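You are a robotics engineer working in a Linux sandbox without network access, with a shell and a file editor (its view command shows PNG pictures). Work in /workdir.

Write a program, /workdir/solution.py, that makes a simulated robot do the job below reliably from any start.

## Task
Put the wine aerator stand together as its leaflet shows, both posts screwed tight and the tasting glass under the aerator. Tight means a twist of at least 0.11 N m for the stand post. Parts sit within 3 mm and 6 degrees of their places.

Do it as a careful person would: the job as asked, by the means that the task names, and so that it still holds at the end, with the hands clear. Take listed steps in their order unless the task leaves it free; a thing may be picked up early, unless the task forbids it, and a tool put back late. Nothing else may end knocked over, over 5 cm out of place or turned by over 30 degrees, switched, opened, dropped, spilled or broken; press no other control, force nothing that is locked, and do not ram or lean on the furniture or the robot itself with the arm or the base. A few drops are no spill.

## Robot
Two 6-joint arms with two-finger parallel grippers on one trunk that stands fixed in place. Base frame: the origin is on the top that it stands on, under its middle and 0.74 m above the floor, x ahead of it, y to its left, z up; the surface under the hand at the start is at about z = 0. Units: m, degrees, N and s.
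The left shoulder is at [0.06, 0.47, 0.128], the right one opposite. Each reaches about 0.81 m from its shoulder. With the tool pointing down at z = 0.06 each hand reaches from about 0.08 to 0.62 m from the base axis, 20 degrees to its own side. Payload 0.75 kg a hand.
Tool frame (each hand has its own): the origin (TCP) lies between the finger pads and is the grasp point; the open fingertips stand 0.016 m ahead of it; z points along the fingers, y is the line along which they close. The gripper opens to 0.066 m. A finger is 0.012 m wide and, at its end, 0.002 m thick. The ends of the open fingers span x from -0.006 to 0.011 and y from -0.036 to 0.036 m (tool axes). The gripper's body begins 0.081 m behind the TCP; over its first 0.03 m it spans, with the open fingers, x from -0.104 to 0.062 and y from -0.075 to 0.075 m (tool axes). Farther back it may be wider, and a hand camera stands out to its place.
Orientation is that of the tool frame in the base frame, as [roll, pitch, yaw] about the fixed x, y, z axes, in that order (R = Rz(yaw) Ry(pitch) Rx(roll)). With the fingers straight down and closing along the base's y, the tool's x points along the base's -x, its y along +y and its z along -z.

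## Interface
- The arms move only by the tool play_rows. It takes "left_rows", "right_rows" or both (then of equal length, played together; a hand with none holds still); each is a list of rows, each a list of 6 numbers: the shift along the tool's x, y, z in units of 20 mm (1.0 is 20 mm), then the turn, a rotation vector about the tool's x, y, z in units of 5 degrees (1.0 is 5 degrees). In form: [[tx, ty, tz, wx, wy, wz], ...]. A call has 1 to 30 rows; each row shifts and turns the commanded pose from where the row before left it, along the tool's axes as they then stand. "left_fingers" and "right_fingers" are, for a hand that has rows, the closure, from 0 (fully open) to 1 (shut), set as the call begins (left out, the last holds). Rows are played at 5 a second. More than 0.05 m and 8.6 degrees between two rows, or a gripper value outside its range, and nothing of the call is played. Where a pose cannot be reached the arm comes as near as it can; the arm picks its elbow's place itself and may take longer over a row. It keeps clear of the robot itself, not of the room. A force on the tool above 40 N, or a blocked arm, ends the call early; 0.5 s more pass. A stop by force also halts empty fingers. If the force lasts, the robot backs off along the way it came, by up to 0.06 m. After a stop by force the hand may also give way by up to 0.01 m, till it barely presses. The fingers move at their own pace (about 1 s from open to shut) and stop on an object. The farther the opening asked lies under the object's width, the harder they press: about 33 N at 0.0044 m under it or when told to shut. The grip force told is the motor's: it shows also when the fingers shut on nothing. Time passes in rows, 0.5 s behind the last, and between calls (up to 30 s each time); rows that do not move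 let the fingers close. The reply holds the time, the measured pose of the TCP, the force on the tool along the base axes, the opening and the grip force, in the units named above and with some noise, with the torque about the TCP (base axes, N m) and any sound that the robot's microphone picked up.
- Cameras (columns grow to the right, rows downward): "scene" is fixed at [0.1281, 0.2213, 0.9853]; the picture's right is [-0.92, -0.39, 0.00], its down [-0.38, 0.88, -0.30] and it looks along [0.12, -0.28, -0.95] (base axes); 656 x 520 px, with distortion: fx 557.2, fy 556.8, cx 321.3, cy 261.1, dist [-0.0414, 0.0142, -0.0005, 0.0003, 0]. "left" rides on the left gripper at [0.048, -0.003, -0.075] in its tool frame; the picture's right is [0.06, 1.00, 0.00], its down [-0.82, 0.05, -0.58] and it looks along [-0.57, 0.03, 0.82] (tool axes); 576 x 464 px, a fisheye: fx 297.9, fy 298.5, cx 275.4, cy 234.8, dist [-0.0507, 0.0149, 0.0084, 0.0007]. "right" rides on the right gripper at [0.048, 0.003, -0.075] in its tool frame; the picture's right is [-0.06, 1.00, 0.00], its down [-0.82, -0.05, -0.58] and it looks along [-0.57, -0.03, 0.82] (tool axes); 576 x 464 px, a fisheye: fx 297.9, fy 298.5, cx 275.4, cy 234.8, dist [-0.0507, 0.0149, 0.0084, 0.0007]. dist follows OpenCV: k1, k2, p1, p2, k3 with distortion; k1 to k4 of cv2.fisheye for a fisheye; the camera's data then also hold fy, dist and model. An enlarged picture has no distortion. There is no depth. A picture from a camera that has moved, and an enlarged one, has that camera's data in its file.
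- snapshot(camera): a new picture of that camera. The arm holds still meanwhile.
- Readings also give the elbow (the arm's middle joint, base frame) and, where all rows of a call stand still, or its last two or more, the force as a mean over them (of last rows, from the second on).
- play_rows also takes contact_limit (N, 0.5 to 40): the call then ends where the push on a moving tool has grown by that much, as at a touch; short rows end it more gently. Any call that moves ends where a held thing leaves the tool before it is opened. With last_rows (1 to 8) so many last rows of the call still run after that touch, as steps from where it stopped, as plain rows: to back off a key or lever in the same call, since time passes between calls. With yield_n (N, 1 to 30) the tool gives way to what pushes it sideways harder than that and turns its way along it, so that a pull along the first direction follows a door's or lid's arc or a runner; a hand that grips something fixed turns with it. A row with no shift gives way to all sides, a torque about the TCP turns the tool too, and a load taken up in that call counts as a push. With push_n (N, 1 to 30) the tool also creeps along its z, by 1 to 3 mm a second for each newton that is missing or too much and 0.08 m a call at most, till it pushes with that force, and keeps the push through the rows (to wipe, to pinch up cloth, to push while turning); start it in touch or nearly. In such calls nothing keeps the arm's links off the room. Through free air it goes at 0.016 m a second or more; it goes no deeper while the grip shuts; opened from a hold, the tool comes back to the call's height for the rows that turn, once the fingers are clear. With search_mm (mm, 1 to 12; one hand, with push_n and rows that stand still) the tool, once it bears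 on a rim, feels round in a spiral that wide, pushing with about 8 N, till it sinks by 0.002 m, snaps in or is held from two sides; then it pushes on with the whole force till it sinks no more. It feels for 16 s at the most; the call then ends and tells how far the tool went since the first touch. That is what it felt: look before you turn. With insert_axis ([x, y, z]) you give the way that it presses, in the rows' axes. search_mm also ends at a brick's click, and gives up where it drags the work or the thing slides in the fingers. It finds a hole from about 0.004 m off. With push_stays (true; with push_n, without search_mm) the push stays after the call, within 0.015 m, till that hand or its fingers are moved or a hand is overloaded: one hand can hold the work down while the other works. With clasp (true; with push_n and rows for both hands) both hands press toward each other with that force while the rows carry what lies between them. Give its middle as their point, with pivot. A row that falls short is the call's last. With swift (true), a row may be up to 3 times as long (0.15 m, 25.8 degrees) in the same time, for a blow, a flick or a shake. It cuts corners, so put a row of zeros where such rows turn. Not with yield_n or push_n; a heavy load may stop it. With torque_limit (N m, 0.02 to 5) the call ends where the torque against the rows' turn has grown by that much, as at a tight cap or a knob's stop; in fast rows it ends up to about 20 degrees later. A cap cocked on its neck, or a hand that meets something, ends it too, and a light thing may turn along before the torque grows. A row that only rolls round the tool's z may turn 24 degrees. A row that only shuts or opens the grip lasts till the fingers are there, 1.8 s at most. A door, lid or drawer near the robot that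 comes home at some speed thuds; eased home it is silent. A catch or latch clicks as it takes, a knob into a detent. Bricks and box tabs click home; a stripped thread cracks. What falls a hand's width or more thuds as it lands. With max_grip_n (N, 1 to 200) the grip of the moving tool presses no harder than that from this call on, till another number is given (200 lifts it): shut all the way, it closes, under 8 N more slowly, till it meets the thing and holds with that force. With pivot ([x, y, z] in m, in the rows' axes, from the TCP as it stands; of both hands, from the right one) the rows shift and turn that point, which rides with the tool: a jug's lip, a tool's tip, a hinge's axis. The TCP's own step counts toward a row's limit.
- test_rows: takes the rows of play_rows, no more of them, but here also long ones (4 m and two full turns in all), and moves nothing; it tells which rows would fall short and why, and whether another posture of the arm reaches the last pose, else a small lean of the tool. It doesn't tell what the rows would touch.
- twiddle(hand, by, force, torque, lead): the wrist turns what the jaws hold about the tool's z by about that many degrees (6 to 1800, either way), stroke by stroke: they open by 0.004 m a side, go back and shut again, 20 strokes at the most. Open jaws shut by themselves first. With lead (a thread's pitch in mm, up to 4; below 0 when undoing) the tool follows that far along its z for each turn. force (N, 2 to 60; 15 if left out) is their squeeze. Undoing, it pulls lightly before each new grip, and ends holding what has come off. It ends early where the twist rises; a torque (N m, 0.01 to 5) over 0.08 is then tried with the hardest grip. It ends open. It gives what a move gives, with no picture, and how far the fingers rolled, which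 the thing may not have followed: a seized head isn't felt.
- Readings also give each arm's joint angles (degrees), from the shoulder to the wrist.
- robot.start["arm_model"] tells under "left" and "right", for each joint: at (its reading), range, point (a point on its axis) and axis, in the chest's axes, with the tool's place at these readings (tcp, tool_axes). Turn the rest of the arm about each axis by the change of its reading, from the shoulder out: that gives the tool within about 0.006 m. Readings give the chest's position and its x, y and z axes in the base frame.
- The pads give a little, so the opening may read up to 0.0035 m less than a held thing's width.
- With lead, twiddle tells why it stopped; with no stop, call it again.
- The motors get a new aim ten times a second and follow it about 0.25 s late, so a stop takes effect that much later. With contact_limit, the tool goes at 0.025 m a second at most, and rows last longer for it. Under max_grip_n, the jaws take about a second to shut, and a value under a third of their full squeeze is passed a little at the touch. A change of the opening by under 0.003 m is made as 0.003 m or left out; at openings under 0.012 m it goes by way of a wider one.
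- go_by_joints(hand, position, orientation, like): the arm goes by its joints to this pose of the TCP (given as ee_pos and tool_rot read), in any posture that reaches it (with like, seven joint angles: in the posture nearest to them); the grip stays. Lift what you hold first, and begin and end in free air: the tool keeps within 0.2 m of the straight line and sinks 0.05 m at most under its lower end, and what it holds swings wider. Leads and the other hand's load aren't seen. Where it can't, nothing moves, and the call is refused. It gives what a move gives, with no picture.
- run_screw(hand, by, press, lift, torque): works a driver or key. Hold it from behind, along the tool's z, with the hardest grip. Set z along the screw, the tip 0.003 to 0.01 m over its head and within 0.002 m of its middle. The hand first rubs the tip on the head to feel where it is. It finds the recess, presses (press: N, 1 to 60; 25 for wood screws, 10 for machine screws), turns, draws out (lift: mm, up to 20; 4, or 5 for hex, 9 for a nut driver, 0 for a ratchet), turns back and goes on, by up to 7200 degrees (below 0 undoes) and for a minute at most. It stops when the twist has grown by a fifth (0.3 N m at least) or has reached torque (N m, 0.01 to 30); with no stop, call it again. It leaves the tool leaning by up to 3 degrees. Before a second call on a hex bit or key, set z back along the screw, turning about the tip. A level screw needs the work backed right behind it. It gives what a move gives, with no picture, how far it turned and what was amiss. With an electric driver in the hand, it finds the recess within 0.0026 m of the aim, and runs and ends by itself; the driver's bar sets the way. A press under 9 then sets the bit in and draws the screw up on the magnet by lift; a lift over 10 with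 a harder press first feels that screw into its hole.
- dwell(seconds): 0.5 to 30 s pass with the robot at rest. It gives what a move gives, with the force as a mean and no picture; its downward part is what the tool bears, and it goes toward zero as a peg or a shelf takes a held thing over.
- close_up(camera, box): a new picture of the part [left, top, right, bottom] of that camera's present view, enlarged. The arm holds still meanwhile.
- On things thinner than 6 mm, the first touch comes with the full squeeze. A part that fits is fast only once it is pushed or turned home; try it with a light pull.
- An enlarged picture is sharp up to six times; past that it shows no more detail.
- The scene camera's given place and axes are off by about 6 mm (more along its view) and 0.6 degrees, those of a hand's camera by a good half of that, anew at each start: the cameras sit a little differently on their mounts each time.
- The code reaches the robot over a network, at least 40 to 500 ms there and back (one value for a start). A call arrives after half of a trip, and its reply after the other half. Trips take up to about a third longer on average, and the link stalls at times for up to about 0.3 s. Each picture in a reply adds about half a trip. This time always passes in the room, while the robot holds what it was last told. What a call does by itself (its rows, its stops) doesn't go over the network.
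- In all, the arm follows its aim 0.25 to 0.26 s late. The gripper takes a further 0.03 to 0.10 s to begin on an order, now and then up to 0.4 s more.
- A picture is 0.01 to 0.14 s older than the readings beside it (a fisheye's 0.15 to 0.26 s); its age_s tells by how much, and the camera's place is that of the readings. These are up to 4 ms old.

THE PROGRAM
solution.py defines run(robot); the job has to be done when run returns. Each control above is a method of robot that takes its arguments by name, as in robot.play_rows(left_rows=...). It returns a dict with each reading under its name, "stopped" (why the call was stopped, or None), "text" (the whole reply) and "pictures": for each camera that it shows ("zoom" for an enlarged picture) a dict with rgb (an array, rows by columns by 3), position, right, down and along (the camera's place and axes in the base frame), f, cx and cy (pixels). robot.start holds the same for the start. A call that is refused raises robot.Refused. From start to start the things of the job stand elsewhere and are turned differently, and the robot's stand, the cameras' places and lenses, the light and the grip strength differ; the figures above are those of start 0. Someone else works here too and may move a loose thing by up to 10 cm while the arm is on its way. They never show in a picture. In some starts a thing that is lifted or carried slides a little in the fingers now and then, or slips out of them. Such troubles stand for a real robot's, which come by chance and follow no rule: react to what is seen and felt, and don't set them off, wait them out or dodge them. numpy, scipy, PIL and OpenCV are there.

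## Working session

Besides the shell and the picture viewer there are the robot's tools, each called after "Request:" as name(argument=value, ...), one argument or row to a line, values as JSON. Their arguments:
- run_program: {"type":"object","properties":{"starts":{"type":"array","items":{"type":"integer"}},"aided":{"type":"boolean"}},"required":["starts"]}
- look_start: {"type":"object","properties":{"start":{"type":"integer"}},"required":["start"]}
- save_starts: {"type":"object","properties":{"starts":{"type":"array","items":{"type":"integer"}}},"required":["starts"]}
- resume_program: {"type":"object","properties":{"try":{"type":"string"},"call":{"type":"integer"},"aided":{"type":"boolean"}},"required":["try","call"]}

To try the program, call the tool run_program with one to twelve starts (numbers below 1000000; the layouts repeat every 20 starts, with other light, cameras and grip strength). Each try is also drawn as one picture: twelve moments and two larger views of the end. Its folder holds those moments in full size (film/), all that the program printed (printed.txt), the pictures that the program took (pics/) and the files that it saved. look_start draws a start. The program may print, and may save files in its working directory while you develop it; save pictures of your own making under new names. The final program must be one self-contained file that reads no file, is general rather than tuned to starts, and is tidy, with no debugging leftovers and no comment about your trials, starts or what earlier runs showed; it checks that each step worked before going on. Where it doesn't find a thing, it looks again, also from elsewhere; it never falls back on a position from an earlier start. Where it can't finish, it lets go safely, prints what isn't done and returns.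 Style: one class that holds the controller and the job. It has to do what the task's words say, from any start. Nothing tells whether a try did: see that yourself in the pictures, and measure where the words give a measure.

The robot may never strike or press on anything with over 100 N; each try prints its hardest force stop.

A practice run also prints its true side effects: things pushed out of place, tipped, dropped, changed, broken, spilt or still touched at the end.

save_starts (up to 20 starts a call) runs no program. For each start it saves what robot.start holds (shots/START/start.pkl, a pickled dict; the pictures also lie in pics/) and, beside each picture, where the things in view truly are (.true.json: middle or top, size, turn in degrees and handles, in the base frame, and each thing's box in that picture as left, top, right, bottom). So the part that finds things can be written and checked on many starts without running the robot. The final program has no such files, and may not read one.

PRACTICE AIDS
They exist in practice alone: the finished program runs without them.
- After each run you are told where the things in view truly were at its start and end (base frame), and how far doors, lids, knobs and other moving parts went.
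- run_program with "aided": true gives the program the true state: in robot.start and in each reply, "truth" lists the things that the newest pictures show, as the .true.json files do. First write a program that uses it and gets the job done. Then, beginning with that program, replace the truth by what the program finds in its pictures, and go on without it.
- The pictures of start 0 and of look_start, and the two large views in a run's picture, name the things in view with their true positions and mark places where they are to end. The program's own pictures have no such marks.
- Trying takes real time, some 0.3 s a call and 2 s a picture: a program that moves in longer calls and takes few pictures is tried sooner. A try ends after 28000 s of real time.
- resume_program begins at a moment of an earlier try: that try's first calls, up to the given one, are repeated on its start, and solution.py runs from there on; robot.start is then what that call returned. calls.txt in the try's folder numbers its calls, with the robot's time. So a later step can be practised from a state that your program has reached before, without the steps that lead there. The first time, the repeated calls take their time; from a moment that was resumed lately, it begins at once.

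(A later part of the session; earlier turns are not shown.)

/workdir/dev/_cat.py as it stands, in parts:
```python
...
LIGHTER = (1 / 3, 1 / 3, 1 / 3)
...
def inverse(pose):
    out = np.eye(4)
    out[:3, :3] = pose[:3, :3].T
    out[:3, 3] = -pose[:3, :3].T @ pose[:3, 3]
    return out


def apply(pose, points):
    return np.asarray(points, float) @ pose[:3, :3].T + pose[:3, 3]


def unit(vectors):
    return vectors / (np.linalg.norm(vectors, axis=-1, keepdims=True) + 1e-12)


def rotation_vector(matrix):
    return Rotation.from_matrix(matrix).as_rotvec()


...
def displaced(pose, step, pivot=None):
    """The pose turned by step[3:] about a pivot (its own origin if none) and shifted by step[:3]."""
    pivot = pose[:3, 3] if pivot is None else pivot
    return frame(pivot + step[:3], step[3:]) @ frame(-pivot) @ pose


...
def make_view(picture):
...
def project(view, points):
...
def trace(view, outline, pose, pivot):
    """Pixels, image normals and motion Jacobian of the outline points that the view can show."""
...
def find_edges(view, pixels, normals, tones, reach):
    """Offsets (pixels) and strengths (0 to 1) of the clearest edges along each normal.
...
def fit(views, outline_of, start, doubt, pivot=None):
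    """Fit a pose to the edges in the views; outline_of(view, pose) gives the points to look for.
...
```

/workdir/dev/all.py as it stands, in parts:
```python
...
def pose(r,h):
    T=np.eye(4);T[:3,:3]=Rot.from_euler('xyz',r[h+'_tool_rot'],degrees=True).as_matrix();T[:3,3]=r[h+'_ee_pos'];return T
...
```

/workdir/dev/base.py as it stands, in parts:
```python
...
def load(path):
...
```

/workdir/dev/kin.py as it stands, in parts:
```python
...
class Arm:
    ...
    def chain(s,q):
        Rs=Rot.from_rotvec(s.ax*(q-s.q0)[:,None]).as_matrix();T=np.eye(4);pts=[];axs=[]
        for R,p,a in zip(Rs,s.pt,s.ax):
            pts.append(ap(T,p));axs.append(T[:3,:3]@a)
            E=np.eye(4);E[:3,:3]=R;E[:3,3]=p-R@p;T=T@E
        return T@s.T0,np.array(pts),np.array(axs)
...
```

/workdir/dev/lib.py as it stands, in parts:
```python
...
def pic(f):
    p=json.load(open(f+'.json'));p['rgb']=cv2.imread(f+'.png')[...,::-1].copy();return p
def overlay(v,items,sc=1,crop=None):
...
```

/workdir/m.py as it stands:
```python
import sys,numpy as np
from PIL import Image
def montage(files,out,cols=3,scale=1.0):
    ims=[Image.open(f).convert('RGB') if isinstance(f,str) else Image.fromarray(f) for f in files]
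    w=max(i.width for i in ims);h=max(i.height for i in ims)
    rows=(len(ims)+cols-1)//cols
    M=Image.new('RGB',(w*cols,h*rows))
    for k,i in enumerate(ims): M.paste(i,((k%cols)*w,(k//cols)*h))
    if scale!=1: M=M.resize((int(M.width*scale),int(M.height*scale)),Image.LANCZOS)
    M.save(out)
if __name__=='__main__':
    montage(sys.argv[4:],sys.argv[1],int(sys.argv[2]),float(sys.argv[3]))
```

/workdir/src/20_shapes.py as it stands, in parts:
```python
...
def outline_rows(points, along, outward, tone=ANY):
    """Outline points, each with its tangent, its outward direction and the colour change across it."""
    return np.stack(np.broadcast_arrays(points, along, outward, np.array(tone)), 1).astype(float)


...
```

View /workdir/start0/pics/000_scene.png

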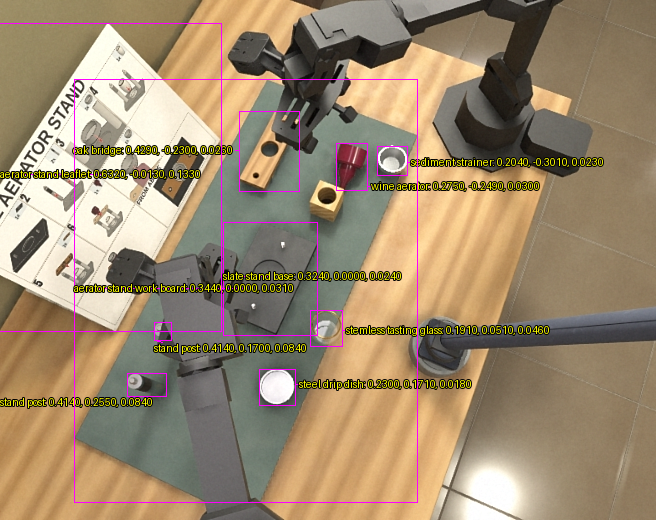

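```bash
cd /workdir; cat solution.py | tail -30; cat dev/t3.py; cat dev/vis.py; cat shots/0/pics/*scene*.true.json | head -80; ls runs/008_start0 runs/008_start0/*/ | head -50
```

```text
        m=start['arm_model'][h];c=np.array(start['chest position'])
        s.q0=np.radians(m['at'])[IDX];s.pt=np.array(m['point'])[IDX]+c;s.ax=np.array(m['axis'])[IDX];s.ax/=np.linalg.norm(s.ax,axis=1)[:,None]
        s.T0=np.eye(4);s.T0[:3,:3]=Rot.from_matrix(np.array(m['tool_axes']).T).as_matrix();s.T0[:3,3]=np.array(m['tcp'])+c
    def chain(s,q):
        Rs=Rot.from_rotvec(s.ax*(q-s.q0)[:,None]).as_matrix();T=np.eye(4);pts=[];axs=[]
        for R,p,a in zip(Rs,s.pt,s.ax):
            pts.append(ap(T,p));axs.append(T[:3,:3]@a)
            E=np.eye(4);E[:3,:3]=R;E[:3,3]=p-R@p;T=T@E
        return T@s.T0,np.array(pts),np.array(axs)
    def fk(s,q): return s.chain(q)[0]
    def ik(s,T,q):
        q=np.array(q,float)
        for _ in range(30):
            F,p,a=s.chain(q);e=np.r_[T[:3,3]-F[:3,3],Rot.from_matrix(T[:3,:3]@F[:3,:3].T).as_rotvec()]
            J=np.vstack([np.cross(a,F[:3,3]-p).T,a.T]);d=np.linalg.solve(J.T@J+1e-6*np.eye(6),J.T@e);q+=np.clip(d,-.3,.3)
            if abs(d).max()<1e-7:break
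        return q
    def grav(s,q):
        T,p,a=s.chain(q)
        com=[(p[1]+p[2])/2,(p[2]+p[4])/2,ap(T,[-.015,0,-.11])];m=[.8,.9,.7];first=[1,2,5]
        return np.array([sum(mm*9.81*np.cross(c-p[j],[0,0,-1])@a[j] for c,mm,f in zip(com,m,first) if j<=f) for j in range(6)])
def run(robot):
    robot=Logged(robot)
    r=robot.start
    sc=View(r['pictures']['scene'])
    for t in r['truth']:
        if t['name'].split()[-1] in('dish','glass','aerator','strainer') and t['tilt']>5:
            P=ap(inv(sc.T),t['centre']);c=sc.px(P);w=.065*sc.f[0]/P[2]
            robot.note=t
            robot.close_up(camera='scene',box=[int(c[0]-w*1.26),int(c[1]-w),int(c[0]+w*1.26),int(c[1]+w)])
import sys; sys.path.insert(0,'/workdir/dev'); sys.path.insert(0,'/workdir')
from base import *
from vis import *
from m import montage
BX=0.324
def model(C,g):
    eye=inv(C)[:3,3]
    P,D=rect(.165,.385,.010,.008,(BX+.02,0));out=[(P,D,np.zeros(len(P)))]
    P,D=rect(.055,.09,g['top'],.004,(BX,0))
    N=np.c_[D[:,1],-D[:,0],D[:,2]*0];e=eye-P;face=np.sum(N*e,1)/np.linalg.norm(e,axis=1)
    out.append((P[face<0],D[face<0],np.ones((face<0).sum())))
    k=face>.2
    out.append((P[k],D[k],2*np.ones(k.sum())))
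    return [np.concatenate(x) for x in zip(*out)]
def locate(v,tool,g):
    m,a0=matmap(v);v.lin=v.rgb.astype(np.float32)
    C0=inv(v.T)
    P,D,K=model(C0,g);k=K<2;P,D,K=P[k],D[k],K[k]
    N=np.c_[D[:,1],-D[:,0],D[:,2]*0]*np.where(K==0,1,-1)[:,None]
    best=np.zeros(3)
    for span,st,off in((7.5,1.5,.008),(1.5,.5,.004)):
        mb=cv2.GaussianBlur(m.astype(np.float32),(0,0),st*2)
        ax=np.radians(np.arange(-span,span+.01,st));G=np.stack(np.meshgrid(ax,ax,ax),-1).reshape(-1,3)+best
        R=Rot.from_rotvec(G).as_matrix()
        sc=0
        for sg in(-1,1):
            Q=np.einsum('gij,ni->gnj',R,P+sg*off*N-tool[:3,3])+tool[:3,3]
            uv=v.px(ap(C0,Q));ins=(uv[...,0]>0)&(uv[...,0]<v.w)&(uv[...,1]>0)&(uv[...,1]<v.h)
            sc=sc-sg*v.sample(mb,uv)
        best=G[np.argmax((sc*ins).sum(1))]
    E=np.eye(4);E[:3,:3]=Rot.from_rotvec(best).as_matrix();E[:3,3]=tool[:3,3]-E[:3,:3]@tool[:3,3]
    C=inv(E@v.T)
    for R in(14,8,4,3,3):
        P,D,K=model(C,g);p,n=normals(v,C,P,D)
        ok=(p[:,0]>5)&(p[:,0]<v.w-5)&(p[:,1]>5)&(p[:,1]<v.h-5);P,K,p,n=P[ok],K[ok],p[ok],n[ok]
        s,pr=profiles(v,p,n,R+3)
        gr=pr[:,4:]-pr[:,:-4];s2=s[2:-2]
        _,mm=profiles(v,p,n,R+3,m.astype(np.float32))
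        lum=gr.sum(2)/3
        sc=np.where(K[:,None]==0,gr[...,0],np.where(K[:,None]==1,lum,-lum))
        pad=np.pad(mm,((0,0),(6,6)),'edge');mi=pad[:,:-12][:,2:-2];mo=pad[:,12:][:,2:-2]
        sc=sc*np.where(K[:,None]==0,(mi>.6)&(mo<.4),np.where(K[:,None]==1,(mo>.6)&(mi<.4),mi<.4))
        sc[:,np.abs(s2)>R]*=.99
        j=np.argmax(sc[:,1:-1]*np.exp(-.5*(s2[1:-1]/R)**2),1)+1;i=np.arange(len(j))
        a,b,c=sc[i,j-1],sc[i,j],sc[i,j+1];ok=(b>6)&(b>=a)&(b>=c)&(a>0)&(c>0)
        d=s2[j]+.25*(a-c)/np.minimum(a-2*b+c,-1e-6)
        q=(p+n*d[:,None])[ok];P,n,K=P[ok],n[ok],K[ok]
        def res(x):
            Cx=se3(x)@C
            e=log6(inv(tool)@inv(Cx)@inv(v.T)@tool)
            return np.r_[np.sum((v.px(ap(Cx,P))-q)*n,1),e[:3]/.02*.3,e[3:]/.1*.3]
        r=least_squares(res,np.zeros(6),loss='cauchy',f_scale=max(.4,R/6),x_scale=.01)
        C=se3(r.x)@C
    e=r.fun[:-6]
    return inv(C),q,e,K,P,n
if __name__=='__main__':
  out=[]
  for st in (3,7,13):
    L=load(f'runs/005_start{st}/log.pkl');ims=[]
    for i,e in enumerate(L):
        if e[0]!='snapshot':continue
        h=e[1]['camera'];v=View(e[2]['pictures'][h]);r=L[i-1][2];tool=pose(r,h)
        T,q,err,K,P,n=locate(v,tool,dict(top=.024))
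        true=T@inv(v.T)@tool
        x=np.r_[(true[:3,3]-tool[:3,3])*1e3,Rot.from_matrix(true[:3,:3]@tool[:3,:3].T).as_rotvec(degrees=True)]
        xt=Rot.from_matrix(tool[:3,:3].T@true[:3,:3]).as_rotvec(degrees=True)
        print(st,h[0],np.round(r[h+'_joint angles']).astype(int),np.round(x,1),np.round(xt,1),[int(((K==k)&(abs(err)<1)).sum()) for k in range(3)],round(np.median(abs(err)),2))
        out.append((st,h,r,v.T,T,e[3][1],dict(e[2]['pictures'][h],rgb=e[2]['pictures'][h]['rgb'][:1,:1]),q,K,P,n,err))
        ims.append(draw(v,q[abs(err)>=1],draw(v,q[abs(err)<1],sc=1),(0,0,255),sc=1))
    montage(ims[:36:3],f'v/loc{st}.png',4,.8)
  pickle.dump(out,open('dev/loc.pkl','wb'))
import numpy as np, cv2
from scipy.spatial.transform import Rotation as Rot
from scipy.optimize import least_squares
def se3(x):
    T=np.eye(4);T[:3,:3]=Rot.from_rotvec(x[3:6]).as_matrix();T[:3,3]=x[:3];return T
def inv(T):
    I=np.eye(4);I[:3,:3]=T[:3,:3].T;I[:3,3]=-T[:3,:3].T@T[:3,3];return I
def ap(T,P): return np.asarray(P)@T[:3,:3].T+T[:3,3]
def log6(T): return np.r_[T[:3,3],Rot.from_matrix(T[:3,:3]).as_rotvec()]
class View:
    def __init__(s,p):
        s.rgb=p['rgb'];s.f=np.array([p['f'],p.get('fy',p['f'])]);s.c=np.array([p['cx'],p['cy']])
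        s.model=p.get('model');s.k=np.array(p.get('dist',[0]*5),float)
        s.T=np.eye(4);s.T[:3,:3]=Rot.from_matrix(np.c_[p['right'],p['down'],p['along']]).as_matrix();s.T[:3,3]=p['position']
        s.lg=np.log(s.rgb.astype(np.float32)+8)
        s.h,s.w=s.rgb.shape[:2]
    def px(s,P):
        x,y,z=P[...,0],P[...,1],P[...,2]
        if s.model=='fisheye':
            r=np.hypot(x,y)+1e-12;t=np.arctan2(r,z);t2=np.minimum(t*t,2.0);k=s.k
            g=t*(1+t2*(k[0]+t2*(k[1]+t2*(k[2]+t2*k[3]))))/r
            return np.stack([x*g,y*g],-1)*s.f+s.c
        z=np.maximum(z,1e-3);x=x/z;y=y/z
        if s.model=='radial':
            k=s.k;r2=np.minimum(x*x+y*y,1.5);g=1+r2*(k[0]+r2*(k[1]+r2*k[4]))
            x,y=x*g+2*k[2]*x*y+k[3]*(r2+2*x*x),y*g+k[2]*(r2+2*y*y)+2*k[3]*x*y
        return np.stack([x,y],-1)*s.f+s.c
    def rays(s,uv):
        q=(np.asarray(uv,float)-s.c)/s.f
        if s.model=='fisheye':
            d=np.linalg.norm(q,axis=-1)+1e-12;t=d.copy();k=s.k
            for _ in range(8):
                t2=t*t;t=d/(1+t2*(k[0]+t2*(k[1]+t2*(k[2]+t2*k[3]))))
            return np.concatenate([q*(np.sin(t)/d)[...,None],np.cos(t)[...,None]],-1)
        p=np.concatenate([q,np.ones(q.shape[:-1]+(1,))],-1)
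        if s.model=='radial':
            for _ in range(6): p[...,:2]+=q-(s.px(p)-s.c)/s.f
        return p/np.linalg.norm(p,axis=-1,keepdims=True)
    def sample(s,img,uv):
        sh=uv.shape[:-1];m=uv.reshape(-1,uv.shape[-2] if uv.ndim>2 else 1,2).astype(np.float32)
        o=cv2.remap(img,m[...,0],m[...,1],cv2.INTER_LINEAR,borderMode=cv2.BORDER_REPLICATE)
        return o.reshape(sh+img.shape[2:])
    def plane(s,uv,z,T=None):
        T=s.T if T is None else T
        d=s.rays(uv)@T[:3,:3].T
        return T[:3,3]+d*((z-T[2,3])/d[...,2])[...,None]
def draw(v,pts,im=None,col=(255,0,0),sc=2,rad=1):
    if im is None: im=cv2.resize(v.rgb,None,fx=sc,fy=sc,interpolation=cv2.INTER_CUBIC)
    for p in np.reshape(pts,(-1,2)):
        if np.all(np.abs(p)<5000): cv2.circle(im,(int(round(((p[0]+.5)*sc-.5)*16)),int(round(((p[1]+.5)*sc-.5)*16))),int(rad*16),col,-1,cv2.LINE_AA,4)
    return im

def line(a,b,step):
    a,b=np.array(a,float),np.array(b,float);n=max(2,int(np.linalg.norm(b-a)/step));t=(np.arange(n)+.5)/n
    return a+np.outer(t,b-a),np.tile((b-a)/np.linalg.norm(b-a),(n,1))
def circle(r,z,n,c=(0,0)):
    a=np.arange(n)*2*np.pi/n
    return np.c_[c[0]+r*np.cos(a),c[1]+r*np.sin(a),np.full(n,z)],np.c_[-np.sin(a),np.cos(a),np.zeros(n)]
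def rect(hx,hy,z,step,c=(0,0)):
    k=[(-hx,-hy),(hx,-hy),(hx,hy),(-hx,hy)]
    L=[line((k[i][0]+c[0],k[i][1]+c[1],z),(k[(i+1)%4][0]+c[0],k[(i+1)%4][1]+c[1],z),step) for i in range(4)]
    return np.vstack([l[0] for l in L]),np.vstack([l[1] for l in L])
def matmap(v):
    lg=cv2.GaussianBlur(v.lg,(0,0),1.0);a=lg[...,0]-lg[...,1];lum=lg[...,1]
    ok=(lum>np.log(45))
    a0=np.percentile(a[ok],4)
    return np.clip((a0+.11-a)/.04,0,1)*ok, a0
def normals(v,C,P,D):
    """pixel, outward normal (for counter-clockwise outlines seen from above)"""
    p=v.px(ap(C,P));t=v.px(ap(C,P+D*2e-4))-p;t/=np.linalg.norm(t,axis=1,keepdims=True)+1e-12
    return p,np.c_[-t[:,1],t[:,0]]
def profiles(v,p,n,R,img=None):
    s=np.arange(-R,R+.01,.5);t=np.c_[n[:,1],-n[:,0]];img=v.lin if img is None else img
    uv=p[:,None]+n[:,None]*s[None,:,None]
    return s,sum(v.sample(img,uv+t[:,None]*k) for k in(-1,0,1))/3
{"time_s": 0.0, "things": [{"name": "steel drip dish", "centre": [0.23, 0.171, 0.018], "size": [0.058, 0.058, 0.016], "yaw": -107.0, "tilt": 0, "foot_top_z": [0.01, 0.026], "box": [259, 369, 295, 405]}, {"name": "stemless tasting glass", "centre": [0.191, 0.051, 0.046], "size": [0.056, 0.055, 0.072], "yaw": 41.0, "tilt": 0, "foot_top_z": [0.01, 0.082], "box": [310, 310, 342, 346]}, {"name": "oak bridge", "centre": [0.429, -0.23, 0.026], "size": [0.16, 0.052, 0.012], "yaw": -90.0, "tilt": 0, "foot_top_z": [0.02, 0.032], "box": [239, 111, 299, 191]}, {"name": "wine aerator", "centre": [0.275, -0.249, 0.03], "size": [0.054, 0.054, 0.085], "yaw": -178.0, "tilt": 68, "foot_top_z": [-0.015, 0.076], "box": [336, 143, 367, 190]}, {"name": "sediment strainer", "centre": [0.204, -0.301, 0.023], "size": [0.056, 0.056, 0.026], "yaw": 33.0, "tilt": 0, "foot_top_z": [0.01, 0.036], "box": [377, 146,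 407, 175]}, {"name": "stand post", "centre": [0.414, 0.17, 0.084], "size": [0.022, 0.022, 0.147], "yaw": -90.0, "tilt": 0, "foot_top_z": [0.01, 0.157], "box": [154, 322, 171, 340]}, {"name": "stand post", "centre": [0.414, 0.255, 0.084], "size": [0.022, 0.022, 0.147], "yaw": -90.0, "tilt": 0, "foot_top_z": [0.01, 0.157], "box": [127, 373, 166, 396]}, {"name": "slate stand base", "centre": [0.324, 0.0, 0.024], "size": [0.18, 0.11, 0.028], "yaw": -90.0, "tilt": 0, "foot_top_z": [0.01, 0.038], "box": [223, 222, 317, 335]}, {"name": "aerator stand work board", "centre": [0.344, 0.0, 0.031], "size": [0.77, 0.33, 0.062], "yaw": -90.0, "tilt": 0, "foot_top_z": [0.0, 0.062], "box": [74, 79, 417, 502]}, {"name": "aerator stand leaflet", "centre": [0.632, -0.013, 0.133], "size": [0.42, 0.193, 0.265], "yaw": -90.0, "tilt": 0, "foot_top_z": [0.0, 0.265], "box": [-16, 23, 221, 331]}]}runs/008_start0:
calls.txt
film
film.png
log.pkl
pics
printed.txt
solution.py

runs/008_start0/film/:
00_0s.png
01_0s.png
02_0s.png
03_0s.png
04_0s.png
05_0s.png
06_0s.png
07_0s.png
08_0s.png
09_0s.png
10_0s.png
11_0s.png

runs/008_start0/pics/:
000_left.json
000_left.png
000_right.json
000_right.png
000_scene.json
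000_scene.png
001_zoom.json
001_zoom.png
```

```bash
cd /workdir; cat > /tmp/a.py <<'E'
import sys; sys.path.insert(0,'/workdir/dev')
from base import *
from kin import *
np.set_printoptions(precision=4,suppress=True,linewidth=170)
for st in (0,6,16):
  s=pickle.load(open(f'shots/{st}/start.pkl','rb'))
  print(s['chest position'],s['chest axes'])
  for h in ('left','right'):
    A=Arm(s,h);T,p,a=A.chain(np.zeros(6));print(st,h,s['arm_model'][h]['range'],s[h+'_joint angles'],s['arm_model'][h]['at']);
    if st<7: print(np.c_[p,a]);print(T[:3])
print(s.keys())
E
python3 /tmp/a.py
```

```text
[0.0001, 0.0001, 0.128] [[1.0, 0.0, 0.0], [0.0, 1.0, 0.0], [0.0, 0.0, 1.0]]
0 left [[-175.0, 175.0], [-104.0, 70.0], [0.0, 0.0], [2.0, 178.0], [-175.0, 175.0], [-105.0, 126.0], [-175.0, 175.0]] [51.5, 14.9, 0.0, 71.6, 0.1, 94.7, 51.2] [51.54, 14.94, 0.0, 71.56, 0.1, 94.72, 51.25]
[[ 0.0601  0.4701  0.08    0.      0.     -1.    ]
 [ 0.0601  0.4701  0.128   0.      1.      0.    ]
 [ 0.1196  0.4701  0.428   0.      1.      0.    ]
 [ 0.1196  0.4701  0.6279 -0.      0.     -1.    ]
 [ 0.1196  0.4701  0.728  -0.      1.     -0.    ]
 [ 0.1195  0.4701  0.8328 -0.      0.     -1.    ]]
[[ 1.      0.0007 -0.0008  0.1194]
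 [-0.0007  1.      0.      0.4701]
 [ 0.0008 -0.      1.      0.9277]]
0 right [[-175.0, 175.0], [-104.0, 70.0], [0.0, 0.0], [2.0, 178.0], [-175.0, 175.0], [-105.0, 126.0], [-175.0, 175.0]] [50.0, 6.7, 0.0, 71.6, 0.2, 102.9, 49.7] [50.03, 6.71, 0.0, 71.62, 0.16, 102.89, 49.68]
[[ 0.0601 -0.4699  0.08    0.      0.      1.    ]
 [ 0.0601 -0.4699  0.128  -0.0001  1.      0.    ]
 [ 0.1197 -0.4699  0.428  -0.0001  1.      0.    ]
 [ 0.1196 -0.4699  0.628  -0.      0.      1.    ]
 [ 0.1196 -0.4699  0.728  -0.0001  1.      0.    ]
 [ 0.1197 -0.4699  0.8328 -0.     -0.      1.    ]]
[[ 1.     -0.0009 -0.0008  0.1196]
 [ 0.0009  1.     -0.     -0.4698]
 [ 0.0008  0.      1.      0.9278]]
[-0.0, -0.0, 0.128] [[1.0, 0.0004, 0.0], [-0.0004, 1.0, 0.0], [0.0, 0.0, 1.0]]
6 left [[-175.0, 175.0], [-104.0, 70.0], [0.0, 0.0], [2.0, 178.0], [-175.0, 175.0], [-105.0, 126.0], [-175.0, 175.0]] [-25.7, 1.8, 0.0, 91.2, -0.1, 88.6, -25.4] [-25.66, 1.77, 0.0, 91.19, -0.12, 88.63, -25.44]
[[ 0.06    0.47    0.08    0.      0.     -1.    ]
 [ 0.06    0.47    0.128  -0.0001  1.      0.    ]
 [ 0.1195  0.47    0.4281 -0.0001  1.      0.    ]
 [ 0.1196  0.47    0.6281  0.      0.     -1.    ]
 [ 0.1196  0.47    0.728  -0.0001  1.     -0.    ]
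 [ 0.1195  0.47    0.8328 -0.0001  0.     -1.    ]]
[[ 1.      0.0007 -0.0007  0.1195]
 [-0.0007  1.      0.      0.47  ]
 [ 0.0007 -0.      1.      0.9278]]
6 right [[-175.0, 175.0], [-104.0, 70.0], [0.0, 0.0], [2.0, 178.0], [-175.0, 175.0], [-105.0, 126.0], [-175.0, 175.0]] [49.0, -2.5, 0.0, 76.7, 0.0, 106.9, 48.7] [48.99, -2.52, 0.0, 76.73, -0.02, 106.89, 48.66]
[[ 0.06   -0.47    0.08    0.      0.      1.    ]
 [ 0.06   -0.47    0.128   0.      1.      0.    ]
 [ 0.1195 -0.47    0.4281  0.      1.      0.    ]
 [ 0.1196 -0.47    0.6281  0.0001 -0.0001  1.    ]
 [ 0.1196 -0.47    0.7281 -0.      1.      0.0001]
 [ 0.1196 -0.47    0.8329  0.0002 -0.      1.    ]]
[[ 1.     -0.0008 -0.0006  0.1196]
 [ 0.0008  1.     -0.0001 -0.47  ]
 [ 0.0006  0.0001  1.      0.9278]]
[0.0, -0.0001, 0.128] [[1.0, 0.0, 0.0], [0.0, 1.0, 0.0], [0.0, 0.0, 1.0]]
16 left [[-175.0, 175.0], [-104.0, 70.0], [0.0, 0.0], [2.0, 178.0], [-175.0, 175.0], [-105.0, 126.0], [-175.0, 175.0]] [51.3, 13.5, 0.0, 73.6, 0.0, 94.2, 51.0] [51.34, 13.54, 0.0, 73.62, 0.05, 94.16, 50.99]
16 right [[-175.0, 175.0], [-104.0, 70.0], [0.0, 0.0], [2.0, 178.0], [-175.0, 175.0], [-105.0, 126.0], [-175.0, 175.0]] [-0.3, -3.9, 0.0, 97.1, 0.0, 88.0, -0.3] [-0.28, -3.88, 0.0, 97.05, 0.04, 88.02, -0.31]
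dict_keys(['stopped', 'text', 'time', 'left_ee_pos', 'left_tool_rot', 'left_ft_force', 'left_ft_torque', 'left_finger_gap', 'left_finger_force', 'left_joint angles', 'left_elbow', 'right_ee_pos', 'right_tool_rot', 'right_ft_force', 'right_ft_torque', 'right_finger_gap', 'right_finger_force', 'right_joint angles', 'right_elbow', 'chest position', 'chest axes', 'pictures', 'arm_model'])
```

```bash
cd /workdir; python3 dev/t4.py | grep -v fk-read; cat dev/t5.py; cat dev/t6.py; cat runs/007_start9/solution.py | tail -32
```

```text
3 left 0 rms 0.45 off [ 0.42 -0.16 -0.08 -1.19 -3.88  3.85] cam [-0.12 -2.53  0.01] [ 0.15 -0.32 -0.02] sag [-0.  0. -0. -0.  0.  0.] [-14.21  -0.22   0.  ] [0. 0. 0.]
3 left 1 rms 0.44 off [ 0.48 -0.7   2.63 -1.22 -4.    3.91] cam [-0.19 -2.57  0.22] [ 0.16 -0.34 -0.03] sag [-0.    0.04 -0.67  0.24  0.76  0.76] [-13.15  -1.14   0.  ] [0. 0. 0.]
3 left 2 rms 0.38 off [ 2.1   0.96 -0.75 -1.2  -3.45  3.84] cam [-0.99 -2.74 -2.89] [ 0.12 -0.15 -0.02] sag [-0.   -0.01 -0.02 -0.06 -0.54 -0.1 ] [-0.39 -2.21 -1.13] [-0.64 -0.65  1.71]
3 right 0 rms 0.47 off [-0.73 -0.48  0.45  2.35 -0.19 -0.79] cam [-0.71 -2.92 -2.45] [-0.04 -0.16 -0.01] sag [ 0.  0. -0. -0. -0.  0.] [-0.45 -1.85  0.  ] [0. 0. 0.]
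3 right 1 rms 0.45 off [-0.69 -0.87  0.76  2.32 -0.42 -0.76] cam [-0.68 -2.95 -3.51] [-0.07 -0.12 -0.  ] sag [-0.    0.03  0.06 -0.23 -0.54  0.27] [ 0.3  -1.09  0.  ] [0. 0. 0.]
3 right 2 rms 0.4 off [-0.87  0.29 -0.06  2.61 -0.05 -0.67] cam [-1.07 -2.88 -4.38] [-0.05 -0.03 -0.  ] sag [-0.   -0.01  0.1  -0.2  -0.85 -0.67] [ 0.38 -2.56 -0.99] [ 0.37 -0.81  0.22]
7 left 0 rms 0.46 off [ 0.93 -0.1   0.45 -2.41  1.8   2.67] cam [ 6.96  0.51 -3.56] [ 0.12 -0.13 -0.02] sag [-0. -0. -0. -0.  0.  0.] [ 5.49 -0.49  0.  ] [0. 0. 0.]
7 left 1 rms 0.46 off [ 0.93 -0.13  0.19 -2.43  1.94  2.66] cam [ 6.75  0.42 -2.85] [ 0.11 -0.15 -0.02] sag [-0.    0.    0.04  0.37 -0.02  1.32] [ 5.43 -0.57  0.  ] [0. 0. 0.]
7 left 2 rms 0.4 off [ 0.06  0.55 -0.66 -2.24  2.4   2.74] cam [ 6.74  0.35 -5.92] [ 0.08 -0.05 -0.02] sag [-0.   -0.01  0.17  0.02 -0.82  0.36] [ 0.2   0.49 -2.99] [-0.46 -0.64 -0.97]
7 right 0 rms 0.47 off [ 0.33 -0.12  0.15 -0.84 -0.85  2.87] cam [ 0.41 -0.34  0.69] [-0.47 -0.27  0.02] sag [-0. -0. -0. -0.  0. -0.] [-3.63 -1.9   0.  ] [0. 0. 0.]
7 right 1 rms 0.46 off [ 0.36 -0.34  1.82 -0.83 -1.11  2.9 ] cam [ 0.68 -0.39 -0.53] [-0.48 -0.26  0.02] sag [-0.    0.02 -0.38 -0.37  0.11  1.17] [-2.88 -1.44  0.  ] [0. 0. 0.]
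7 right 2 rms 0.42 off [ 0.64  0.46  0.76 -0.7  -0.71  2.92] cam [ 0.52 -0.26 -2.81] [-0.44 -0.17  0.02] sag [ 0.   -0.01 -0.24 -0.6  -0.44  0.26] [ 0.18 -1.6  -2.53] [ 0.32 -0.48 -0.28]
13 left 0 rms 0.47 off [ 0.52 -0.03  0.23 -1.68  0.32  0.77] cam [ 6.11  2.36 -4.89] [-0.02 -0.22 -0.  ] sag [-0. -0.  0.  0. -0. -0.] [-0.19 -0.91  0.  ] [0. 0. 0.]
13 left 1 rms 0.46 off [ 0.54 -0.12  1.05 -1.69  0.32  0.78] cam [ 6.1   2.3  -4.85] [-0.02 -0.23 -0.  ] sag [ 0.    0.01 -0.22  0.11  0.17  2.18] [ 0.08 -1.12  0.  ] [0. 0. 0.]
13 left 2 rms 0.41 off [ 0.34  0.98 -0.48 -1.47  0.85  0.84] cam [ 5.84  2.15 -7.51] [-0.07 -0.13 -0.01] sag [-0.   -0.02  0.02 -0.14 -0.66  1.02] [ 0.02 -0.24 -2.56] [-0.49 -0.75 -0.25]
13 right 0 rms 0.55 off [-0.03  0.26  0.17 -0.32  1.55 -1.48] cam [-0.03  0.38 -5.38] [-0.25  0.05 -0.01] sag [-0.  0. -0.  0. -0.  0.] [2.41 1.04 0.  ] [0. 0. 0.]
13 right 1 rms 0.53 off [-0.02 -0.01  0.51 -0.32  1.28 -1.47] cam [ 0.19  0.32 -6.57] [-0.27  0.09 -0.01] sag [ 0.    0.02  0.02 -0.5  -0.31  0.81] [2.88 1.51 0.  ] [0. 0. 0.]
13 right 2 rms 0.39 off [-0.73  1.05  0.33  0.25  1.71 -1.28] cam [-0.55  0.34 -5.53] [-0.25  0.2  -0.01] sag [ 0.   -0.02 -0.09 -0.1  -0.41 -0.15] [ 0.39 -1.74 -2.03] [ 0.25 -1.24  0.87]
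import sys; sys.path.insert(0,'/workdir/dev'); sys.path.insert(0,'/workdir')
from base import *
from vis import *
from m import montage
L=load('runs/006_start9/log.pkl');ims=[];im2=[]
for i,e in enumerate(L):
    if e[0]=='play_rows': r=e[2]
    if e[0]=='close_up' and e[1]['camera']=='scene':
        v=View(e[2]['pictures']['zoom']);T=pose(r,'left');C=inv(v.T)@T
        side=abs(C[2,1])>.7
        g=np.array([[u,0,z] if side else [0,u,z] for u in np.arange(-.12,.121,.02) for z in np.arange(-.2,.021,.02)])
        im=draw(v,v.px(ap(C,g)),sc=1.4,rad=1.2);draw(v,v.px(ap(C,[[0,0,0],[.02,0,0] if side else [0,.02,0]])),im,(0,0,255),sc=1.4,rad=2.5)
        ims.append(im)
    elif e[0]=='close_up': im2.append(e[2]['pictures']['zoom']['rgb'])
montage(ims,'v/a.png',2);montage(im2,'v/b.png',3)
import sys; sys.path.insert(0,'/workdir/dev'); sys.path.insert(0,'/workdir')
from base import *
from kin import *
from m import montage
np.set_printoptions(precision=2,suppress=True,linewidth=170)
L=load('runs/007_start9/log.pkl');h='left';A=Arm(L[0][2],h)
Q=[];Cq=[]
for i,e in enumerate(L):
    if e[0]=='play_rows' and e[3][0]==h:
        r=e[2];q=A.ik(pose(r,h),np.radians(r[h+'_joint angles'])[IDX]);qc=A.ik(e[3][1],q);Q.append(np.degrees(q));Cq.append(np.degrees(qc))
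    if e[0]=='close_up':
        v=View(e[2]['pictures']['zoom']);C=inv(v.T)@pose(r,h)
        g=np.array([[u,w,-.095] for u in np.arange(-.12,.081,.02) for w in np.arange(-.08,.081,.02)])
        im=draw(v,v.px(ap(C,g)),sc=1.4,rad=1.2);draw(v,v.px(ap(C,[[0,0,-.095],[.02,0,-.095]])),im,(0,0,255),sc=1.4,rad=2.5)
Q=np.array(Q);Cq=np.array(Cq)
pl=np.full((728,1000,3),255,np.uint8)
for k,(a,b) in enumerate(((1,52),(53,104))):
    for j in range(6):
        o=np.array([85+j*165,180+k*360]);x=Cq[a:b,j]-Cq[a,j];y=Q[a:b,j]-Cq[a:b,j]
        cv2.line(pl,(o[0]-75,o[1]),(o[0]+75,o[1]),(0,0,0));[cv2.line(pl,(o[0]-5,o[1]+t*50),(o[0]+5,o[1]+t*50),(0,0,0)) for t in range(-3,4)]
        P=np.c_[o[0]+x*30,o[1]-y*100].astype(np.int32);cv2.polylines(pl,[P[:41]],False,(255,0,0));[cv2.circle(pl,tuple(map(int,p)),2,(0,0,255) if i>40 else (255,0,0),-1) for i,p in enumerate(P)]
    print(Q[a],A.grav(np.radians(Q[a])));print((Q-Cq)[b-11:b])
montage([im,pl],'v/a.png',2)
            J=np.vstack([np.cross(a,F[:3,3]-p).T,a.T]);d=np.linalg.solve(J.T@J+1e-6*np.eye(6),J.T@e);q+=np.clip(d,-.3,.3)
            if abs(d).max()<1e-7:break
        return q
    def grav(s,q):
        T,p,a=s.chain(q)
        com=[(p[1]+p[2])/2,(p[2]+p[4])/2,ap(T,[-.015,0,-.11])];m=[.8,.9,.7];first=[1,2,5]
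        return np.array([sum(mm*9.81*np.cross(c-p[j],[0,0,-1])@a[j] for c,mm,f in zip(com,m,first) if j<=f) for j in range(6)])
def run(robot):
    robot=Logged(robot)
    r=robot.start
    sc=View(r['pictures']['scene'])
    cmd={h:pose(r,h) for h in('left','right')}
    def go(h,T,hold=0,step=.025,**k):
        rr=rows(cmd[h],T,step)
        cmd[h]=T; robot.note=(h,T)
        return robot.play_rows(**{h+'_rows':(rr+[[0]*6]*hold)[:30]},**k)
    go('right',mk([0.35,-0.5,0.25]))
    h='left';A=Arm(r,h)
    for T in (mk([.31,.05,.13]),mk([.2,.25,.15],-40,25)):
        go(h,mk([T[0,3],T[1,3]+.03,.22]));r=go(h,T,3)
        q0=A.ik(T,np.radians(r[h+'_joint angles'])[IDX])
        sg=np.array([1,1,-1,1,1,1])
        for d in list(np.arange(1,11)*.25)+list(2.5-np.arange(1,21)*.25)+list(-2.5+np.arange(1,11)*.25)+[0,0,2,2,0,0,-2,-2,0,0]:
            robot.note=None
            r=go(h,A.fk(q0+np.radians(d)*sg),1)
    p=np.array([0.2,0.15,0.3])
    go(h,mk([.2,.25,.3]))
    for T in(mk(p,57,-60,0),mk(p,57,-90,0),mk(p,57,-120.7,0)):
        print(robot.test_rows(left_rows=rows(cmd[h],T))['text'])
        r=go(h,T,3)
    c=sc.px(ap(inv(sc.T),ap(pose(r,'left'),[-.02,0,-.09])))
    robot.close_up(camera='scene',box=[int(c[0]-55),int(c[1]-44),int(c[0]+55),int(c[1]+44)])
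```

```bash
cd /workdir; cat > /tmp/a.py <<'E'
exec(open('/workdir/dev/lib.py').read())
L=load('runs/006_start9/log.pkl');ims=[]
for i,e in enumerate(L):
    if e[0]=='play_rows': r=e[2]
    if e[2]['pictures'] and e[1].get('camera')!='scene':
        print(i,e[0],e[1],list(e[2]['pictures']), r['left_finger_gap'] if i else '')
a=pic('shots/3/pics/000_left');b=pic('shots/5/pics/000_right')
montage([a['rgb'],b['rgb']],'v/a.png',2,1.5)
E
python3 /tmp/a.py
```

```text
0 start {} ['scene', 'right', 'left'] 
6 snapshot {'camera': 'left'} ['left'] 0.066
10 snapshot {'camera': 'left'} ['left'] 0.0
14 snapshot {'camera': 'left'} ['left'] 0.066
18 snapshot {'camera': 'left'} ['left'] 0.066
25 snapshot {'camera': 'left'} ['left'] 0.066
26 close_up {'camera': 'left', 'box': [140, 110, 420, 330]} ['zoom'] 0.066
29 snapshot {'camera': 'left'} ['left'] 0.05
30 close_up {'camera': 'left', 'box': [140, 110, 420, 330]} ['zoom'] 0.05
33 snapshot {'camera': 'left'} ['left'] 0.033
34 close_up {'camera': 'left', 'box': [140, 110, 420, 330]} ['zoom'] 0.033
37 snapshot {'camera': 'left'} ['left'] 0.016
38 close_up {'camera': 'left', 'box': [140, 110, 420, 330]} ['zoom'] 0.016
41 snapshot {'camera': 'left'} ['left'] 0.0
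42 close_up {'camera': 'left', 'box': [140, 110, 420, 330]} ['zoom'] 0.0
```

View /workdir/v/a.png

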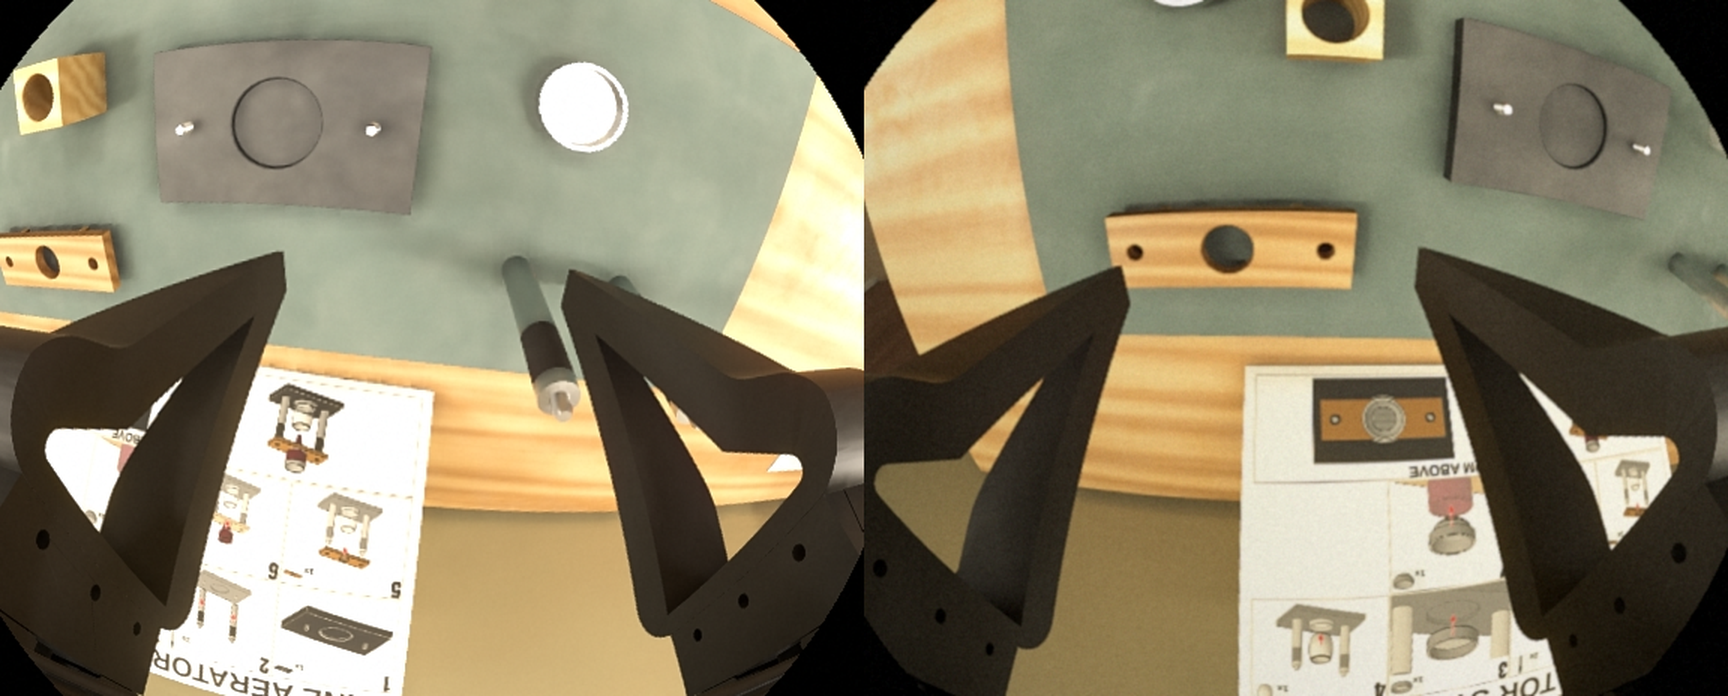

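```bash
cd /workdir; cat > dev/fing.py <<'E'
exec(open('/workdir/dev/lib.py').read())
from scipy.optimize import least_squares
def rpose(r,h):
    T=np.eye(4);T[:3,:3]=Rotation.from_euler('xyz',r[h+'_tool_rot'],degrees=True).as_matrix();T[:3,3]=r[h+'_ee_pos'];return T
V=[]
for st in range(20):
    s=pickle.load(open(f'shots/{st}/start.pkl','rb'))
    for h in('left','right'):
        v=make_view(s['pictures'][h]);v.pose=inverse(rpose(s,h))@v.pose;V.append([v,s[h+'_finger_gap'],len(V)])
print(np.array([np.r_[v.pose[:3,3]*1e3,np.degrees(rotation_vector(v.pose[:3,:3]))] for v,_,_ in V[:8]]))
L=load('runs/006_start9/log.pkl')
for i,e in enumerate(L):
    if e[0]=='play_rows': r=e[2]
    if i in(25,29,33,37):
        v=make_view(e[2]['pictures']['left']);v.pose=inverse(rpose(r,'left'))@v.pose;V.append([v,r['left_finger_gap'],40])
# corners: x, dy, z in mm
P=np.array([[13,15,-12],[6,1,16],[6,0,16],[-6,0,16],[-6,0,16],[-23,4.5,-35]],float)
def edges(P,gap):
    out=[]
    for s in(-1,1):
        Q=(P+[0,gap*500,0])*[1,s,1]/1000
        for k,(o,n) in enumerate((((1,0,0),16),((0,-s,0),6),((0,-s,0),20))):
            a,b=Q[2*k],Q[2*k+1];t=(np.arange(n)+1)/(n+1)
            out.append(outline_rows(a+np.outer(t,b-a),unit(b-a),np.array(o),LIGHTER))
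    return np.vstack(out)
X=np.zeros((41,6))
for it in range(4):
    D=[]
    for v,gap,k in V:
        of=lambda v,T:edges(P,gap)
        f=fit([v],of,np.eye(4),np.diag([.003]*3+[.008]*3),v.pose[:3,3])
        X[k]=np.r_[apply(f.pose,v.pose[:3,3])-v.pose[:3,3],rotation_vector(f.pose[:3,:3])]
        o=edges(P,gap);_,p,n,_=trace(v,o,f.pose,np.zeros(3));assert len(p)==len(o)
        off,stg=find_edges(v,p,n,o[:,3],6 if it<2 else 3);j=np.argmax(stg*np.exp(-.5*(off/(4 if it<2 else 1.5))**2),1);i=np.arange(len(j))
        D.append((v,gap,k,p+n*off[i,j][:,None],n,stg[i,j]>.3,f))
    P0=np.array([[13,15,-12],[6,1,16],[6,0,16],[-6,0,16],[-6,0,16],[-23,4.5,-35]],float)
    sig=np.array([[4,4,.01],[2,2,.01],[.3,1,.3],[.3,1,.3],[2,1,.01],[4,3,.01]])
    def res(x):
        PP=x[:18].reshape(6,3);XX=x[18:].reshape(-1,6);o=[]
        for v,gap,k,q,n,w,f in D:
            T=displaced(np.eye(4),XX[k],v.pose[:3,3]);e=np.sum((project(v,apply(T,edges(PP,gap)[:,0]))-q)*n,1)*w/.5
            o.append(np.sign(e)*np.sqrt(np.log1p(e*e)))
        return np.r_[np.concatenate(o),((PP-P0)/sig).ravel(),(XX/([.003]*3+[.006]*3)).ravel()]
    x=np.r_[P.ravel(),X.ravel()]
    for _ in range(6):
        r0=res(x);J=np.zeros((len(r0),len(x)))
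        for j in range(18):
            d=x.copy();d[j]+=1e-4;J[:,j]=(res(d)-r0)/1e-4
        for j in range(6):
            d=x.copy();d[18+j::6]+=1e-7;c=(res(d)-r0)/1e-7
            for m,(v,gap,k,*_) in enumerate(D): J[m*84:(m+1)*84,18+k*6+j]=c[m*84:(m+1)*84]
            for k in range(41): J[len(D)*84+18+k*6+j,18+k*6+j]=c[len(D)*84+18+k*6+j]
        x-=np.linalg.lstsq(J,r0,rcond=None)[0]
    P=x[:18].reshape(6,3);X=x[18:].reshape(-1,6)
    print(P.ravel(),np.sqrt(np.mean(res(x)[:len(D)*84]**2))*.5, np.mean([d[6].score for d in D]))
print('mean',X.mean(0)*1e3,'std',X.std(0)*1e3)
for st in(3,7,13): print(st,-X[2*st,:3]*1e3,-np.degrees(X[2*st,3:]),-X[2*st+1,:3]*1e3,-np.degrees(X[2*st+1,3:]))
montage([overlay(d[0],[(lambda v,T:edges(P,d[1]),d[6].pose)],2)[200:850,250:950] for d in D[6:8]+D[-4:]],'v/a.png',3,.8)
E
time python3 dev/fing.py
```

```text
[[ 47.64  -2.28 -75.09 -28.06 -26.38  83.72]
 [ 47.16   2.3  -74.61 -26.85 -28.48  90.2 ]
 [ 47.44  -3.15 -75.21 -28.11 -26.38  83.6 ]
 [ 47.79   1.56 -74.46 -26.9  -28.47  90.25]
 [ 48.07  -3.33 -75.27 -28.08 -26.35  83.68]
 [ 48.69   1.96 -74.45 -26.87 -28.49  90.16]
 [ 47.53  -2.73 -75.1  -28.06 -26.32  83.68]
 [ 47.52   1.62 -74.48 -26.9  -28.34  90.18]]
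[ 10.08  37.63 -12.     7.99  -4.97  16.     6.12  -0.04  16.    -5.93   0.1   15.77  -2.24  -0.04  16.   -20.7    5.07 -35.  ] 0.5404923167718394 0.5157472567999583
[ 13.71   6.36 -12.     8.47   1.78  16.     5.98  -0.16  16.11  -6.01   0.12  15.94  -1.96   0.01  16.   -20.78   5.29 -35.  ] 0.2698936379996178 0.5501072248319177
[ 13.34  11.69 -12.     8.1    1.23  16.     5.98  -0.11  15.87  -6.01   0.4   15.81  -1.94   0.01  16.   -20.3    5.05 -35.  ] 0.2595017344389695 0.5739713398841974
[ 13.45  14.11 -12.     7.85   2.15  16.     6.    -0.07  15.95  -6.     0.26  15.83  -1.9    0.03  16.   -20.42   5.17 -35.  ] 0.19487444150801095 0.7141017977450752
mean [ 0.37  0.77 -0.66  0.57 -0.03 -0.38] std [2.7  1.67 2.94 3.83 3.09 5.33]
3 [-1.33 -3.1  -0.7 ] [ 0.05 -0.08 -0.09] [-1.27 -1.98 -2.69] [ 0.1  -0.05  0.21]
7 [ 5.98  0.33 -3.42] [ 0.01  0.24 -0.1 ] [-1.4  -1.98  0.07] [-0.41  0.09  0.64]
13 [ 5.17  1.89 -4.78] [-0.2   0.02 -0.37] [-0.37  0.84 -4.88] [-0.25  0.22  0.49]
real	0m13.022s
user	0m20.215s
sys	0m0.584s
```

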